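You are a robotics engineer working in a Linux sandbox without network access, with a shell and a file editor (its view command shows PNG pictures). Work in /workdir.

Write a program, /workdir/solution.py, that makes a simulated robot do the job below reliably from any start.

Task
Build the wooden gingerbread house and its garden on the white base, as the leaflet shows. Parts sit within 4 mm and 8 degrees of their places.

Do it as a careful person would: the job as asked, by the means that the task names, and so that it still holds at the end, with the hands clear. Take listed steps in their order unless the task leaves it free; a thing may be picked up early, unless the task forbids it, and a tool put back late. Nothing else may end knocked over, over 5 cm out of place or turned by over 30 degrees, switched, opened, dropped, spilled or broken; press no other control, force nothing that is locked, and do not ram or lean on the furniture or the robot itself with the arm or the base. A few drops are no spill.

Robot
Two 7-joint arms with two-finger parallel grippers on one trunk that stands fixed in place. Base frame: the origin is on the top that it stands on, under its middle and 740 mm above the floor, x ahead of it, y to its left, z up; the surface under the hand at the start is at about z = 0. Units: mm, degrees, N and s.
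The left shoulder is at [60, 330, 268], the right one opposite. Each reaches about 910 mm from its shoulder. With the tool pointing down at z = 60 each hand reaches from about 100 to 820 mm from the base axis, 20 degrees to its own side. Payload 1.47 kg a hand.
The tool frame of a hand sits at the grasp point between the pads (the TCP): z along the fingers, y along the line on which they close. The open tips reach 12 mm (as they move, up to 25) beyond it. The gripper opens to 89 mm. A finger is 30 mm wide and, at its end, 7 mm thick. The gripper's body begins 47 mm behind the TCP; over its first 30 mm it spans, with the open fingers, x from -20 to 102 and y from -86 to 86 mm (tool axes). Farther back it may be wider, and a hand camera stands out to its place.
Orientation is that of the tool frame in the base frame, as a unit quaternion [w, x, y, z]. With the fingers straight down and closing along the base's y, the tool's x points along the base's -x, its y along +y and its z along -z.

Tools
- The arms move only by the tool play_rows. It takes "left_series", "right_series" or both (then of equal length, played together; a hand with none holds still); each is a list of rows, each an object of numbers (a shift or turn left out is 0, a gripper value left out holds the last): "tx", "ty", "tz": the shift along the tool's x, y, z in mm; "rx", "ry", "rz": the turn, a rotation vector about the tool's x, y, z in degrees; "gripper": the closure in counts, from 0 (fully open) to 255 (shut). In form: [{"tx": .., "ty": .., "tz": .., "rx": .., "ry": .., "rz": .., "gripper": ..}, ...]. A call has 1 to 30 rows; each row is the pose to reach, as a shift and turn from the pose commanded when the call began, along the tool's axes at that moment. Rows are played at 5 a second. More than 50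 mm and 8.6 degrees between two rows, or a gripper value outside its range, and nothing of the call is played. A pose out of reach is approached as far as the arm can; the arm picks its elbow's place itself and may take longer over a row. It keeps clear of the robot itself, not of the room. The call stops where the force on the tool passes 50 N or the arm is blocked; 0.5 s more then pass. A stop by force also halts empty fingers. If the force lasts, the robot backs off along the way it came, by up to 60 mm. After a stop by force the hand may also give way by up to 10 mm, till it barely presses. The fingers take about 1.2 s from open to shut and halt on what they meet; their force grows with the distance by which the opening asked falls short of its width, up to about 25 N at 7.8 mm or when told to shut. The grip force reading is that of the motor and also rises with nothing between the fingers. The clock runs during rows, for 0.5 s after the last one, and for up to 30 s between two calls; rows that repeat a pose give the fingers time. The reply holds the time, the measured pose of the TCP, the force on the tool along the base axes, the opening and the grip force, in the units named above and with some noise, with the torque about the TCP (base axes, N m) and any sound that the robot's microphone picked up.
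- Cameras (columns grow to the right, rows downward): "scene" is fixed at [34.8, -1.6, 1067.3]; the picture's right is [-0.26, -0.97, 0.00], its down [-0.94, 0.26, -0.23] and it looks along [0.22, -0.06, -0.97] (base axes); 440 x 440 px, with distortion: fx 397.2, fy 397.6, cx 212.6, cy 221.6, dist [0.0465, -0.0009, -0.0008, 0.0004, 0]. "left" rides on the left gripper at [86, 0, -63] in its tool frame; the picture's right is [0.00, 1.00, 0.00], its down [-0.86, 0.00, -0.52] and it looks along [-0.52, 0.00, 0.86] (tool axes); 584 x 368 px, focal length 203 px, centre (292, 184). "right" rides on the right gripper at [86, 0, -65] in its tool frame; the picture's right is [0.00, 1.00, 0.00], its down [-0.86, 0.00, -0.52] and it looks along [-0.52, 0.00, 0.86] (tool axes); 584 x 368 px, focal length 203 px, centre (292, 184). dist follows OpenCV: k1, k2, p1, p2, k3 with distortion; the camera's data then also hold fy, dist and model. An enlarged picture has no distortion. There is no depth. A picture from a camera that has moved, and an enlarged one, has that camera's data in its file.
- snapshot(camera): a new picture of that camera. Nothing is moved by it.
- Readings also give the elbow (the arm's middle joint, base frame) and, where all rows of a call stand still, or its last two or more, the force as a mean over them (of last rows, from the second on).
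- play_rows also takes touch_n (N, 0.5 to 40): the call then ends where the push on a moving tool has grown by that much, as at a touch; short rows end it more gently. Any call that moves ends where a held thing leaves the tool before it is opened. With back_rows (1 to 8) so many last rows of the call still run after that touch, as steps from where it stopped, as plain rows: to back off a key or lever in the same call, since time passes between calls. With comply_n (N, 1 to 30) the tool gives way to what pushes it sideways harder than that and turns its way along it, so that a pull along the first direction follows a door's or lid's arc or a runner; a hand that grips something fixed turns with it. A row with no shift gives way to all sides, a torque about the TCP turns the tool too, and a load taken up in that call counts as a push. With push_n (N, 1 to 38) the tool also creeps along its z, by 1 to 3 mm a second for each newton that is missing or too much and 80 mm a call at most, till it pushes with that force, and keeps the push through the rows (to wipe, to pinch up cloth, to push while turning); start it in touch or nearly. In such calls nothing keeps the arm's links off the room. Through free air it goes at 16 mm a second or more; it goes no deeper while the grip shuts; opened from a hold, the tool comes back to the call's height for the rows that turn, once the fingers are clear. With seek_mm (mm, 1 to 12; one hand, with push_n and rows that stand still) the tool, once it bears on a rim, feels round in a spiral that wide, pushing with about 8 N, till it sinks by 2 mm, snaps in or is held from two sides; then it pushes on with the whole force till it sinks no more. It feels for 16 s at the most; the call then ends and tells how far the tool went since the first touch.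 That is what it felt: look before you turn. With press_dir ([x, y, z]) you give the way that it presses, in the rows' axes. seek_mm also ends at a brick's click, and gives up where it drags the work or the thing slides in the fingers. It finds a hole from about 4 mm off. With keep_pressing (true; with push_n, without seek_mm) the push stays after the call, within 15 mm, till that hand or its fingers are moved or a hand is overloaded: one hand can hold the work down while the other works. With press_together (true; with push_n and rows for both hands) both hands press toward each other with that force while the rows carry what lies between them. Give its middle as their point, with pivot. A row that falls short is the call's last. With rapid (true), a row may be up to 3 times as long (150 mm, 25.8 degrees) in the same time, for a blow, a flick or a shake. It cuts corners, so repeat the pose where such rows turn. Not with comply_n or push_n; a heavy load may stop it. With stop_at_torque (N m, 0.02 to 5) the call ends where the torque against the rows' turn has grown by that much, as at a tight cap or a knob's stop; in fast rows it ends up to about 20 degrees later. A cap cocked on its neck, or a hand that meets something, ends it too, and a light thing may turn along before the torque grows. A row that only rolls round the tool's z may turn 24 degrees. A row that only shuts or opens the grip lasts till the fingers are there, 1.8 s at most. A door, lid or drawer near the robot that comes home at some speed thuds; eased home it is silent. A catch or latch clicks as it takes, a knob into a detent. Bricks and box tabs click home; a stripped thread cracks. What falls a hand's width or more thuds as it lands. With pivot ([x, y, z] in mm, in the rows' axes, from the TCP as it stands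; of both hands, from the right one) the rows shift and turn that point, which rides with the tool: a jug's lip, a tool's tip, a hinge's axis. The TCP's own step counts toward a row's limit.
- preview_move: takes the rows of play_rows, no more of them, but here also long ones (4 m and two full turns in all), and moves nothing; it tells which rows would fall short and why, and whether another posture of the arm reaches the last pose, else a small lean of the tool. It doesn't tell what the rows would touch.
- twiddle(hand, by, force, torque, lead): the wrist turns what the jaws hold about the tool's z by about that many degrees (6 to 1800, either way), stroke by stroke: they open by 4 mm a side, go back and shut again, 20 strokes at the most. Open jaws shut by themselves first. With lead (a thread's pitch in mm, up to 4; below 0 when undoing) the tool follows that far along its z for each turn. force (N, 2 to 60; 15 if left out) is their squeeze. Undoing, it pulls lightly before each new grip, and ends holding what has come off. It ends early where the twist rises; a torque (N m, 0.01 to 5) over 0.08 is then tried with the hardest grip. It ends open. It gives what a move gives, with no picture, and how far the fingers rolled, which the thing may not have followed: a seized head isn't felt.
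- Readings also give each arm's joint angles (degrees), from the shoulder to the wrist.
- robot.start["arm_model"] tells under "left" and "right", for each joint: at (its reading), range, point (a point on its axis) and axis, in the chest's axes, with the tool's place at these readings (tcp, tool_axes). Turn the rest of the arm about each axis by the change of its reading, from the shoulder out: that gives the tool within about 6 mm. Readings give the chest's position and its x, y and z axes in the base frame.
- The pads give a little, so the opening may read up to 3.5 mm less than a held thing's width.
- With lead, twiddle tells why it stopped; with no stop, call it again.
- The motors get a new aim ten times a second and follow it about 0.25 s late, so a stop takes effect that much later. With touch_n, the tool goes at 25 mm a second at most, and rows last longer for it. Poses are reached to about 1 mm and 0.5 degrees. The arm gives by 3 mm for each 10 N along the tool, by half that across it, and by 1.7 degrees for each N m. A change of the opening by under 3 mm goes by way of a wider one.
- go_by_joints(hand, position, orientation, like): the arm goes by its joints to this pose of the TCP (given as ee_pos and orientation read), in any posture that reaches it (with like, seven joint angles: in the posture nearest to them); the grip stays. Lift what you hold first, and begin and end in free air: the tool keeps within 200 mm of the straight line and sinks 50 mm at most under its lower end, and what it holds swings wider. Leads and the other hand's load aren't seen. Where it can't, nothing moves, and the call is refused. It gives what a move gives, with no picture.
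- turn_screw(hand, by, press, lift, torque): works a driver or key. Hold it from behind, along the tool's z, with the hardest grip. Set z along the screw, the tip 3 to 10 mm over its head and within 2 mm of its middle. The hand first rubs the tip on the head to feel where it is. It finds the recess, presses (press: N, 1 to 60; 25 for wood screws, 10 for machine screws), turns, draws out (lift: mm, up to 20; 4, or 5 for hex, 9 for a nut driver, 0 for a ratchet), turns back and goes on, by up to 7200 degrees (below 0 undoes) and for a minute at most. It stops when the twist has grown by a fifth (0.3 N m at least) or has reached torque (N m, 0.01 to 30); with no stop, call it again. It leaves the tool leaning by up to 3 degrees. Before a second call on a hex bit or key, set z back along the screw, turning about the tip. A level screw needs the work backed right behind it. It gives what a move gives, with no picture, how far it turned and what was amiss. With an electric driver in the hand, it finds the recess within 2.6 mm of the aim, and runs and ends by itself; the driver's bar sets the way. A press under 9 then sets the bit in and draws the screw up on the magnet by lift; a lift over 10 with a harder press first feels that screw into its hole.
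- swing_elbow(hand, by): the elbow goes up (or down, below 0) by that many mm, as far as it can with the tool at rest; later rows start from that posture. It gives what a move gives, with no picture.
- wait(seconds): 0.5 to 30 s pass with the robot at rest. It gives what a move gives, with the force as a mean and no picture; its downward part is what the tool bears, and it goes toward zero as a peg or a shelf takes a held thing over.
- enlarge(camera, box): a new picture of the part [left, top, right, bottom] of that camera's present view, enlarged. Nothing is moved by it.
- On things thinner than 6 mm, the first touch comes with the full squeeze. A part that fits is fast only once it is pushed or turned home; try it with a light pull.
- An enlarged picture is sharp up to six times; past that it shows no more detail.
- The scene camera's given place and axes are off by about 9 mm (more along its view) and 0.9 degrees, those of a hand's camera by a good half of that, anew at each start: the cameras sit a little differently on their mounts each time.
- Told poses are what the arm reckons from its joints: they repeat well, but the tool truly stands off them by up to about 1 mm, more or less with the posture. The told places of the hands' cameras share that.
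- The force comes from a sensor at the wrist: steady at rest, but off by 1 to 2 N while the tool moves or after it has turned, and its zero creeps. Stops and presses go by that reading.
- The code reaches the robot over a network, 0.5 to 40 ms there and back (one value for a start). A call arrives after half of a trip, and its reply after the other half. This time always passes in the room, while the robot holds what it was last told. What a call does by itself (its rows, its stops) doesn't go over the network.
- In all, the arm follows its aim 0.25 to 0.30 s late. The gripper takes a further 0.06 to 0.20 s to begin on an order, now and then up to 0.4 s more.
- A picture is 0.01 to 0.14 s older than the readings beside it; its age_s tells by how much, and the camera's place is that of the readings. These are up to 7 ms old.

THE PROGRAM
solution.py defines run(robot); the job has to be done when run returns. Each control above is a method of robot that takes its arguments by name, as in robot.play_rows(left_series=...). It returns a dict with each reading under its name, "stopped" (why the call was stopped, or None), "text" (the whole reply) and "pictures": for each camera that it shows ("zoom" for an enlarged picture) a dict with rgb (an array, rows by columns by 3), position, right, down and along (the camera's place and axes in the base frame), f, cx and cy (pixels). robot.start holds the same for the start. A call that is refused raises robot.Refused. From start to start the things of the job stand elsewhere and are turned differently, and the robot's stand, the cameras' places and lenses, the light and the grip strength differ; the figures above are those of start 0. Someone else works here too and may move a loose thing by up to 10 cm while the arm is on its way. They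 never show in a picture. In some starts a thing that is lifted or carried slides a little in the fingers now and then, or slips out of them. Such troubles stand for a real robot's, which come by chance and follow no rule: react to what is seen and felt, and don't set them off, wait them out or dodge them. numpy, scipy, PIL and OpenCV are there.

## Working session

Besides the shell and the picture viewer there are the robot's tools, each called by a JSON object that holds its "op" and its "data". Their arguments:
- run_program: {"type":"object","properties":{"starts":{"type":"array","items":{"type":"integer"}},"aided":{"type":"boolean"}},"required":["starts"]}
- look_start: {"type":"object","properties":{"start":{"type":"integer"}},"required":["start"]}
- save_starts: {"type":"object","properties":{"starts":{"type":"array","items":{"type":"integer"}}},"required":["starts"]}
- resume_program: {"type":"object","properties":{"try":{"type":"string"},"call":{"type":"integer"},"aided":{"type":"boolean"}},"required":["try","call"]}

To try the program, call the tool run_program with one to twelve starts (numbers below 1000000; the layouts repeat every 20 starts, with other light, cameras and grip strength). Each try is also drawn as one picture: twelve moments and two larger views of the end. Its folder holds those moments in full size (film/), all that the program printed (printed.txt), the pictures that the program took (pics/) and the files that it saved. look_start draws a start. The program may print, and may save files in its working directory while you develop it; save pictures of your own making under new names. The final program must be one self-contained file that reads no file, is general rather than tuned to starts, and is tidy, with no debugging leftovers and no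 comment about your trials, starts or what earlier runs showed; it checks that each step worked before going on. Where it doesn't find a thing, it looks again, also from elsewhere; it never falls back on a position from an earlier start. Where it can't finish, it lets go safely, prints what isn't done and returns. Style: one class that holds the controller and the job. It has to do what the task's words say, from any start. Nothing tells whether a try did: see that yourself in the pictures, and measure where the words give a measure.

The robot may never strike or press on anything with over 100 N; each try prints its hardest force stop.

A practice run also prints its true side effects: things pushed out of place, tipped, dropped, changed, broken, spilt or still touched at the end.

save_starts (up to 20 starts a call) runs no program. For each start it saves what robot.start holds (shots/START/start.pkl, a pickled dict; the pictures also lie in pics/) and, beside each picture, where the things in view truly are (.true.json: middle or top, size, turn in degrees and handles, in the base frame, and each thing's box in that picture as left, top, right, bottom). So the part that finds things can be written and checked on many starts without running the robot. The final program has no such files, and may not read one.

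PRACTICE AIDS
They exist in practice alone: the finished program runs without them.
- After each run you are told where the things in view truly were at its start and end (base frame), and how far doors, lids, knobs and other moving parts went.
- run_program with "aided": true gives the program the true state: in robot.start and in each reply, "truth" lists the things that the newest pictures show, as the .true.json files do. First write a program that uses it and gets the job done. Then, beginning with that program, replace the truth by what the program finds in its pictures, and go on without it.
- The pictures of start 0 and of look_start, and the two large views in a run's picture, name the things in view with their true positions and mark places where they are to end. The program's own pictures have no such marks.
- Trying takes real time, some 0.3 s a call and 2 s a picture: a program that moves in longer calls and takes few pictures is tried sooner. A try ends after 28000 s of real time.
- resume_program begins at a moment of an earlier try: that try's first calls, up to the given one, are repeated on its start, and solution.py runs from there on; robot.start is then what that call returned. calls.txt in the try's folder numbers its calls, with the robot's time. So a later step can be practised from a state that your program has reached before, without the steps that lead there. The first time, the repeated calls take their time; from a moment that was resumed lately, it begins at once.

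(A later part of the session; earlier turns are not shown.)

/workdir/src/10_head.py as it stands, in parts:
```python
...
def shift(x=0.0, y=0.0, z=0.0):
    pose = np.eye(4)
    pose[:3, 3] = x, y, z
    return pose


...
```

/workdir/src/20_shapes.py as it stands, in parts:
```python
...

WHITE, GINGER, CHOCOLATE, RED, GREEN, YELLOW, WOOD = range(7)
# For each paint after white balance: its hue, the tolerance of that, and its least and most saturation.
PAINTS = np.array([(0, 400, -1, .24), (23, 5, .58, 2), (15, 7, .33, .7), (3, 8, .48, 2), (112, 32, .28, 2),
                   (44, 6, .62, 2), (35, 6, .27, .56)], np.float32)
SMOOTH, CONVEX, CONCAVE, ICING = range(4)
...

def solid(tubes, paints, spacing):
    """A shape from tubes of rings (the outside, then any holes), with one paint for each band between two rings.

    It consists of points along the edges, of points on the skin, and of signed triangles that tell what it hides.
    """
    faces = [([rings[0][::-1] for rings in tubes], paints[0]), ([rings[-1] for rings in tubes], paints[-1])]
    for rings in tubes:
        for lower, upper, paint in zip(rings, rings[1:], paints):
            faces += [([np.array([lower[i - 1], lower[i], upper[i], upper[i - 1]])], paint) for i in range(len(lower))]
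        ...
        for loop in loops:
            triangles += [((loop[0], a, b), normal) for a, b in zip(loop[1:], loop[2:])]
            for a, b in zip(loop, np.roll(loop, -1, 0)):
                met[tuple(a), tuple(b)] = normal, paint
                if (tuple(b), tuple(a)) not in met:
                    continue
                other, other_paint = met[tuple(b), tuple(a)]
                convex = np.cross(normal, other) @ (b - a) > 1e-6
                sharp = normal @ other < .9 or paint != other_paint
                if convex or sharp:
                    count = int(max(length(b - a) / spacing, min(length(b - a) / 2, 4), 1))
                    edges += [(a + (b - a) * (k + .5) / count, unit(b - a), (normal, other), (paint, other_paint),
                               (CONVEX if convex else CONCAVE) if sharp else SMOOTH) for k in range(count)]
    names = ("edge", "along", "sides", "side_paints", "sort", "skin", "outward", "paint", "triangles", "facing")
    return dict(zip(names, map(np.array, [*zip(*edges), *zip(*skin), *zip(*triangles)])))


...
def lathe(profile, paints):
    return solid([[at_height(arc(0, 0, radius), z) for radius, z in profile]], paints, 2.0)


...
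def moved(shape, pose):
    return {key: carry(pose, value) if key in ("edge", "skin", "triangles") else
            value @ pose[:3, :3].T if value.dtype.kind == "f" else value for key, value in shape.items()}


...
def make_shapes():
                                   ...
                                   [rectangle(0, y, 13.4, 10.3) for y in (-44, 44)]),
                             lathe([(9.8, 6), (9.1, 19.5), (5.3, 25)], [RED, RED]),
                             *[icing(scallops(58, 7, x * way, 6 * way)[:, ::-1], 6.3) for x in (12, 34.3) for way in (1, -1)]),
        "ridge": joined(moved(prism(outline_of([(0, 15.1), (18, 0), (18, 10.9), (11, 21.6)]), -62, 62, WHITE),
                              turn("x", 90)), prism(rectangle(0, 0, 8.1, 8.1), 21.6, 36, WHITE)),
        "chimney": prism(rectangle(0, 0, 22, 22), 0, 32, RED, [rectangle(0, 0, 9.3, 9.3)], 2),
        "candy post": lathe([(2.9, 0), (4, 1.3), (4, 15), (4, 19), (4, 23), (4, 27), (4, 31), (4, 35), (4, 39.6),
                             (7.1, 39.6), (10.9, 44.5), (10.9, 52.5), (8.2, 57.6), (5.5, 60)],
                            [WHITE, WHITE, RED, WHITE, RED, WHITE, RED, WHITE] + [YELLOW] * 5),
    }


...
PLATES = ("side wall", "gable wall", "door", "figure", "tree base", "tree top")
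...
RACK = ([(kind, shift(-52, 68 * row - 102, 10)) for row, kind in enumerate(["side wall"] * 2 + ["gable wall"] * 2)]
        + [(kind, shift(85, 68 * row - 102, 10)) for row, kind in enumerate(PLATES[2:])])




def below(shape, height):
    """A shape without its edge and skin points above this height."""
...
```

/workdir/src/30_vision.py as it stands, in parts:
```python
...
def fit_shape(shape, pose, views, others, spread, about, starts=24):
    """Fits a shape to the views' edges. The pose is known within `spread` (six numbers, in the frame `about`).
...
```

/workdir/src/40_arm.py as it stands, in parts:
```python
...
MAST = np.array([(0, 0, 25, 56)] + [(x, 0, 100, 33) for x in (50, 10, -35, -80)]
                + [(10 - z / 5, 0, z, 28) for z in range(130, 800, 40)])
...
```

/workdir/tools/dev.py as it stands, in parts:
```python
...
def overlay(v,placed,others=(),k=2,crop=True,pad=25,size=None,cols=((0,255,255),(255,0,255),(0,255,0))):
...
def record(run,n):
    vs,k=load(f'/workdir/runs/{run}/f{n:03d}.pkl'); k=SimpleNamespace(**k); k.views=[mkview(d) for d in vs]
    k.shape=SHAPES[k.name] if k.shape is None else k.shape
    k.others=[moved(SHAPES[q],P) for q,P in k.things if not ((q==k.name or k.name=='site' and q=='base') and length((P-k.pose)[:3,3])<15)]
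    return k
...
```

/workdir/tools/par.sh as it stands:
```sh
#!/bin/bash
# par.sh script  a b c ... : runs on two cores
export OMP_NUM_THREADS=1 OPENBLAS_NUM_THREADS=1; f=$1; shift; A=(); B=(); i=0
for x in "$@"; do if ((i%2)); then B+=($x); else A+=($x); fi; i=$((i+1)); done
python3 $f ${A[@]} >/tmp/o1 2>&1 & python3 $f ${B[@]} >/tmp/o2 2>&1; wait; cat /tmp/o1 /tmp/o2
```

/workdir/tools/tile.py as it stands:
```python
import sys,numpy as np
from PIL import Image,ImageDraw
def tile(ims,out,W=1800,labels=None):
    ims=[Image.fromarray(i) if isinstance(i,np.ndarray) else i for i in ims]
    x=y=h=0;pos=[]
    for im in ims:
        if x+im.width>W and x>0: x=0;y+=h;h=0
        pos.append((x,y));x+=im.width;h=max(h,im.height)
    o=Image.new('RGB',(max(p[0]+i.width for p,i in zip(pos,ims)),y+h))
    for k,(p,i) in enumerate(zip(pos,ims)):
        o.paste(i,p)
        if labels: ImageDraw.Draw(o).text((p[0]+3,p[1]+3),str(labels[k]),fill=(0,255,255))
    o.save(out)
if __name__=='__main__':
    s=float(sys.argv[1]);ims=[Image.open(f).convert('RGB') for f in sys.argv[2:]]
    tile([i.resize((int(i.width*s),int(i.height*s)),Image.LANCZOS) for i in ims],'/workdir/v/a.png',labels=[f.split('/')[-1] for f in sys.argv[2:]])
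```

{"op": "run_program", "data": {"starts": [3], "aided": true}}

```text
start 3: the program ran to its end; ended at 57 s after 55 calls; force stops 0; side effects: none; picture: runs/026_start3/film.png
truly, at the start (base frame, mm): snow base middle [333.0, 22.0, 11.0], turned -89.0 degrees; side wall middle [332.0, 370.0, 54.0], turned -89.0 degrees; side wall middle [264.0, 369.0, 54.0], turned -89.0 degrees; gable wall middle [468.0, 371.0, 72.0], turned -89.0 degrees; gable wall middle [400.0, 370.0, 72.0], turned -89.0 degrees; roof panel middle [156.0, -181.0, 13.0], turned 9.0 degrees; roof panel middle [425.0, -192.0, 33.0], turned -90.0 degrees; icing ridge middle [322.0, -369.0, 29.0], turned 9.0 degrees; chimney middle [425.0, -313.0, 26.0], turned 143.0 degrees; toy door middle [266.0, 232.0, 42.0], turned -89.0 degrees; tree base middle [402.0, 233.0, 43.0], turned -89.0 degrees; tree top middle [470.0, 234.0, 51.0], turned -89.0 degrees; cookie figure middle [334.0, 233.0, 50.0], turned -89.0 degrees; candy post middle [524.0, -240.0, 30.0], turned -24.0 degrees; candy post middle [465.0, -269.0, 40.0], turned -22.0 degrees; gingerbread house leaflet middle [630.0, 30.0, 133.0], turned -90.0 degrees
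truly, at the end (base frame, mm): snow base middle [333.0, 22.0, 11.0], turned -89.0 degrees; side wall middle [332.0, 370.0, 54.0], turned -89.0 degrees; side wall middle [264.0, 369.0, 54.0], turned -89.0 degrees; gable wall middle [468.0, 371.0, 72.0], turned -89.0 degrees; gable wall middle [400.0, 370.0, 72.0], turned -89.0 degrees; roof panel middle [156.0, -181.0, 13.0], turned 9.0 degrees; roof panel middle [425.0, -192.0, 33.0], turned -90.0 degrees; toy door middle [266.0, 232.0, 42.0], turned -89.0 degrees; tree base middle [402.0, 233.0, 43.0], turned -89.0 degrees; tree top middle [470.0, 234.0, 51.0], turned -89.0 degrees; cookie figure middle [334.0, 233.0, 50.0], turned -89.0 degrees; gingerbread house leaflet middle [630.0, 30.0, 133.0], turned -90.0 degrees; roof board middle [355.0, -260.0, 11.0], turned -90.0 degrees; wall board middle [367.0, 318.0, 11.0], turned -89.0 degrees
```

```bash
cd /workdir && cut -c1-190 runs/026_start3/log.txt
```

```text
8 17s 90 34 90 gap 10.00 [0.00 -0.21 -0.01 -0.03 -0.11 -0.04] None every row is in reach [3.40 -24.20 16.30 143.70 60.30 59.60 -13.50] [20.30 -11.10 13.70 143.30 69.10 41.50 72.00]
10 19s 90 34 70 gap 10.00 [-0.50 -0.14 -0.29 -0.03 -0.04 0.11] None every row is in reach [4.60 -22.10 18.20 144.20 62.60 56.10 -14.50] [20.30 -11.10 13.70 143.30 69.10 41.50 72.00]
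12 20s 90 34 60 gap 10.00 [-0.30 -0.35 0.11 -0.03 -0.04 0.11] None every row is in reach [5.20 -20.80 19.20 144.20 63.80 54.30 -15.00] [20.30 -11.10 13.70 143.30 69.10 41.50 72.00]
14 21s 90 34 52 gap 10.00 [-0.20 -0.14 0.38 -0.03 -0.11 -0.04] None every row is in reach [5.70 -19.70 19.90 144.20 64.70 52.90 -15.40] [20.30 -11.10 13.70 143.30 69.10 41.50 72.00]
16 22s 90 34 46 gap 4.22 [-0.10 0.35 -0.17 -0.03 -0.00 0.00] None every row is in reach [6.10 -19.00 20.50 144.10 65.40 51.90 -15.70] [20.30 -11.10 13.70 143.30 69.10 41.50 72.00]
23 31s 0 34 90 gap 10.00 [0.49 -0.30 0.13 0.11 0.03 0.04] None every row is in reach [2.80 -24.30 16.90 143.70 60.40 59.80 76.40] [20.30 -11.10 13.70 143.30 69.10 41.50 72.00]
25 33s 0 34 70 gap 10.00 [0.21 0.40 0.63 0.11 0.03 0.04] None every row is in reach [4.00 -21.90 18.80 143.90 62.70 56.20 75.40] [20.30 -11.10 13.70 143.30 69.10 41.50 72.00]
27 34s 0 34 60 gap 10.00 [0.00 -0.30 0.04 0.11 0.03 0.04] None every row is in reach [4.50 -20.90 19.80 144.10 63.80 54.60 74.90] [20.30 -11.10 13.70 143.30 69.10 41.50 72.00]
29 35s 0 34 52 gap 10.00 [0.28 -0.20 -0.04 0.03 0.10 0.07] None every row is in reach [5.00 -19.90 20.50 144.10 64.70 53.20 74.50] [20.30 -11.10 13.70 143.30 69.10 41.50 72.00]
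31 36s 0 34 46 gap 4.83 [0.07 0.20 0.25 0.11 0.03 0.04] None every row is in reach [5.40 -18.90 21.10 144.00 65.40 52.10 74.10] [20.30 -11.10 13.70 143.30 69.10 41.50 72.00]
38 46s 90 80 90 gap 10.00 [0.30 0.35 0.13 0.08 0.04 -0.11] None every row is in reach [4.40 -24.20 15.70 143.70 60.00 59.00 -13.10] [20.30 -11.10 13.70 143.30 69.10 41.50 72.00]
40 48s 90 80 70 gap 10.00 [-0.30 -0.14 -0.14 0.08 0.04 -0.11] None every row is in reach [5.60 -22.10 17.50 144.20 62.30 55.60 -14.10] [20.30 -11.10 13.70 143.30 69.10 41.50 72.00]
42 49s 90 80 60 gap 10.00 [-0.10 -0.14 -0.10 0.08 0.04 -0.11] None every row is in reach [6.20 -20.80 18.40 144.30 63.50 53.80 -14.60] [20.30 -11.10 13.70 143.30 69.10 41.50 72.00]
44 50s 90 80 52 gap 10.00 [0.10 -0.07 0.31 0.08 0.04 -0.11] None every row is in reach [6.70 -19.70 19.20 144.20 64.40 52.40 -15.10] [20.30 -11.10 13.70 143.30 69.10 41.50 72.00]
46 51s 90 80 46 gap 10.00 [-0.40 0.35 -0.03 0.08 0.04 -0.11] None every row is in reach [7.10 -19.00 19.70 144.30 65.10 51.40 -15.40] [20.30 -11.10 13.70 143.30 69.10 41.50 72.00]
48 52s 90 80 40 gap 10.00 [0.20 0.28 0.12 0.08 0.04 -0.11] None every row is in reach [7.40 -18.00 20.30 144.10 65.90 50.30 -15.80] [20.30 -11.10 13.70 143.30 69.10 41.50 72.00]
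50 53s 90 80 30 gap 10.00 [0.30 -0.00 0.02 0.08 0.04 -0.11] None every row is in reach [8.00 -16.60 21.10 144.00 67.10 48.50 -16.50] [20.30 -11.10 13.70 143.30 69.10 41.50 72.00]
52 54s 90 80 20 gap 10.00 [-0.30 -0.42 -0.08 0.08 0.04 -0.11] None every row is in reach [8.60 -15.20 22.00 143.90 68.30 46.80 -17.20] [20.30 -11.10 13.70 143.30 69.10 41.50 72.00]
54 55s 90 80 10 gap 3.25 [0.50 -0.00 -0.04 0.08 0.04 -0.11] None every row is in reach [9.20 -13.40 22.80 143.40 69.50 45.00 -18.00] [20.30 -11.10 13.70 143.30 69.10 41.50 72.00]
55 57s end, real 70 s
```

```bash
cd /workdir
grep -h -E "look (chimney|candy)" runs/024_start{44,59,49,41}/log.txt | cut -c1-80 | head -40; grep -c . runs/024_start*/log.txt | tr '\n' ' '
```

```text
322 429s #81 look chimney 0.93(0.93 0.91) n107 [-3.65 1.52 0.04 0.64 -0.06 2.33]
325 432s #82 look chimney 0.96(0.96 0.91) n100 [0.07 -0.23 0.63 -0.03 -0.37 0.12
350 462s #89 look chimney 0.96(0.96 0.91) n111 [-0.41 -0.44 -0.71 0.37 0.71 0.43
431 569s #108 look candy post 0.53(0.54 0.78) n170 [1.52 -0.59 0.81 4.38 1.04 0.
434 571s #109 look candy post 0.54(0.57 0.72) n176 [0.62 -0.13 0.06 -0.11 0.30 -
458 600s #116 look candy post 0.56(0.56 0.94) n171 [0.48 -0.57 0.39 0.03 0.49 -0
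462 607s #117 look candy post 0.67(0.67 0.90) n157 [2.39 -0.21 1.45 3.37 3.02 -0
465 609s #118 look candy post 0.66(0.66 0.89) n176 [0.59 -0.16 0.29 0.26 0.12 -0
489 636s #125 look candy post 0.56(0.56 0.95) n171 [0.06 -0.21 0.42 -0.13 0.43 -
334 442s #82 look chimney 0.91(0.91 0.91) n117 [-3.01 0.83 -2.94 -0.22 -2.54 1.9
337 444s #83 look chimney 0.91(0.91 0.93) n115 [0.22 0.18 0.26 -0.00 -0.30 0.15]
361 473s #90 look chimney 0.95(0.95 0.92) n106 [0.28 -0.35 -1.48 -0.01 -0.77 -0.
460 600s #109 look candy post 0.58(0.58 0.78) n173 [1.16 0.88 0.26 -0.49 0.42 -0
463 602s #110 look candy post 0.53(0.54 0.78) n175 [0.15 -0.01 0.16 0.10 0.03 0.
487 632s #117 look candy post 0.59(0.59 0.96) n171 [0.39 -0.26 0.37 -0.17 0.40 -
491 640s #118 look candy post 0.46(0.50 0.69) n188 [0.02 0.35 -0.18 -1.13 1.49 -
494 643s #119 look candy post 0.37(0.41 0.67) n194 [-0.01 -0.03 -0.20 -0.16 0.13
520 675s #126 look candy post 0.57(0.57 0.96) n171 [0.38 0.59 0.37 0.08 0.44 -0.
284 372s #72 look chimney 0.95(0.95 0.92) n54 [-1.87 1.69 0.03 1.26 0.66 0.41]
287 374s #73 look chimney 0.99(0.99 0.91) n103 [-1.40 -0.32 0.87 0.05 1.00 -0.02
319 432s #81 look chimney 0.82(0.82 0.96) n119 [-1.93 0.45 -1.12 1.91 -0.98 1.83
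322 435s #82 look chimney 0.95(0.95 0.99) n109 [-0.69 0.15 -0.31 -0.21 -0.11 0.1
346 464s #89 look chimney 0.97(0.97 0.96) n106 [0.14 -0.28 -1.35 -0.15 -0.92 0.2
573 780s #114 look candy post 0.52(0.56 0.69) n150 [-1.01 -1.06 -1.14 -0.16 0.79
576 782s #115 look candy post 0.47(0.54 0.63) n167 [-0.04 -0.08 0.14 -0.03 0.04 
601 813s #122 look candy post 0.62(0.62 0.92) n144 [0.06 0.27 0.31 0.15 0.47 -0.
607 852s #123 look candy post 0.59(0.61 0.76) n150 [-1.09 -0.08 0.63 -0.44 -0.47
610 854s #124 look candy post 0.52(0.56 0.71) n133 [0.37 -0.17 -0.04 0.06 0.16 0
runs/024_start41/log.txt:398 runs/024_start44/log.txt:262 runs/024_start45/log.txt:151 runs/024_start47/log.txt:156 runs/024_start48/log.txt:133 runs/024_start49/log.txt:229 runs/024_start52/log.txt:114 runs/024_start54/log.txt:15 runs/024_start55/log.txt:99 runs/024_start56/log.txt:125 runs/024_start58/log.txt:47 runs/024_start59/log.txt:272 
```

```bash
cd /workdir && python3 - <<'E'
exec(open('tools/dev.py').read())
ims=[]
for run,n in (('024_start44',82),('024_start49',73),('024_start44',109),('024_start41',115),('024_start59',119)):
    k=record(run,n); ims.append(overlay(k.views[0],[moved(k.shape,k.pose)],k.others,size=420,pad=12))
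tile(ims,'v/a.png')
E
```

```text
(no output)
```

View /workdir/v/a.png

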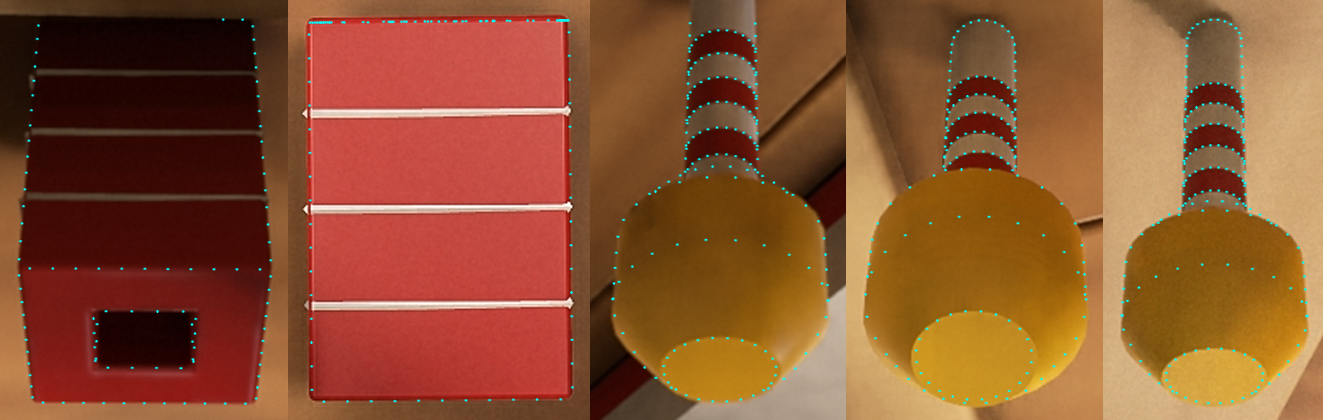

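```bash
cd /workdir && cp -r src /tmp/src_ctx5 && python3 - <<'E'
def sub(f,*pairs):
    s=open(f).read()
    for a,b in zip(pairs[::2],pairs[1::2]):
        assert s.count(a)==1,(f,a,s.count(a)); s=s.replace(a,b)
    open(f,'w').write(s)
open('tools/ed.py','w').write('''def sub(f,*pairs):
    f='/workdir/'+f; s=open(f).read()
    for a,b in zip(pairs[::2],pairs[1::2]):
        assert s.count(a)==1,(f,a,s.count(a)); s=s.replace(a,b)
    open(f,'w').write(s)
def between(f,a,b,new):
    f='/workdir/'+f; s=open(f).read(); assert s.count(a)==1,(a,s.count(a)); i=s.index(a); j=s.index(b,i+1) if b else len(s)
    open(f,'w').write(s[:i]+new+s[j:])
''')
sub('src/20_shapes.py',
"WHITE, GINGER, CHOCOLATE, RED, GREEN, YELLOW, WOOD = range(7)","WHITE, GINGER, CHOCOLATE, RED, GREEN, YELLOW, WOOD, SHADED_WHITE = range(8)",
"(35, 6, .27, .56)], np.float32)","(35, 6, .27, .56), (0, 400, -1, .42)], np.float32)",
"def solid(tubes, paints, spacing):","def solid(tubes, paints, spacing, rounded=False):",
"sharp = normal @ other < .9 or","sharp = normal @ other < (.76 if rounded else .9) or",
"for radius, z in profile]], paints, 2.0)","for radius, z in profile]], paints, 2.0, rounded=True)",
"[WHITE, WHITE, RED, WHITE, RED, WHITE, RED, WHITE] + [YELLOW] * 5","[SHADED_WHITE] * 2 + [RED, SHADED_WHITE] * 3 + [YELLOW] * 5",
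"enumerate(PLATES[2:])])\n\n\n\n\n","enumerate(PLATES[2:])])\n\n\n")
E
cat > /tmp/t.py <<'E'
exec(open('/workdir/tools/dev.py').read())
import collections
R=collections.defaultdict(lambda:[[],[]]); rng=np.random.default_rng(0)
for run in sys.argv[1:]:
    L=[l.split() for l in open(f'runs/{run}/log.txt')]
    for i,l in enumerate(L):
        if len(l)>3 and l[3]=='look' and L[i-1][2]=='=====':
            k=record(run,int(l[2][1:])); sp=(3,3,2,2,2,2)
            R[k.name][0].append(fit_shape(k.shape,k.prior,k.views,k.others,sp,k.about).score)
            for t in range(3):
                a=rng.uniform(0,6.3); D=shift(22*np.cos(a),22*np.sin(a))
                R[k.name][1].append(fit_shape(k.shape,D@k.prior,k.views,k.others,sp,D@k.about).score)
for n,(a,b) in R.items(): print(n,len(a),np.sort(a)[:4],np.median(a).round(2),'| displaced',np.sort(b)[-4:])
E
tools/par.sh /tmp/t.py $(cd runs; ls -d 024_* 023_*)
```

```text
side wall 17 [0.75 0.76 0.79 0.81] 0.85 | displaced [0.59 0.6  0.63 0.68]
gable wall 13 [0.64 0.69 0.71 0.84] 0.88 | displaced [0.48 0.49 0.6  0.61]
door 5 [0.82 0.83 0.85 0.86] 0.85 | displaced [0.18 0.18 0.2  0.22]
roof panel 6 [0.77 0.82 0.91 0.92] 0.92 | displaced [0.28 0.36 0.47 0.48]
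ridge 1 [0.8] 0.8 | displaced [0.04 0.06 0.24]
chimney 1 [0.9] 0.9 | displaced [0.05 0.07 0.11]
tree base 1 [0.64] 0.64 | displaced [0.02 0.05 0.32]
tree top 1 [0.75] 0.75 | displaced [0.02 0.03 0.14]
candy post 2 [0.64 0.74] 0.69 | displaced [0.02 0.03 0.04 0.08]
side wall 16 [0.7  0.79 0.8  0.81] 0.86 | displaced [0.59 0.6  0.64 0.69]
gable wall 16 [0.61 0.62 0.74 0.74] 0.85 | displaced [0.48 0.49 0.53 0.55]
door 4 [0.85 0.87 0.89 0.89] 0.88 | displaced [0.05 0.06 0.06 0.18]
roof panel 11 [0.7  0.82 0.83 0.86] 0.89 | displaced [0.46 0.46 0.47 0.48]
ridge 5 [0.01 0.04 0.78 0.81] 0.78 | displaced [0.17 0.2  0.21 0.5 ]
chimney 4 [0.82 0.87 0.92 0.96] 0.9 | displaced [0.12 0.26 0.38 0.57]
tree base 2 [0.7  0.83] 0.77 | displaced [0.01 0.02 0.03 0.03]
tree top 2 [0.9  0.95] 0.93 | displaced [0.03 0.05 0.05 0.36]
candy post 4 [0.62 0.67 0.67 0.7 ] 0.67 | displaced [0.03 0.04 0.05 0.13]
figure 2 [0.68 0.81] 0.75 | displaced [0.03 0.06 0.32 0.4 ]
```

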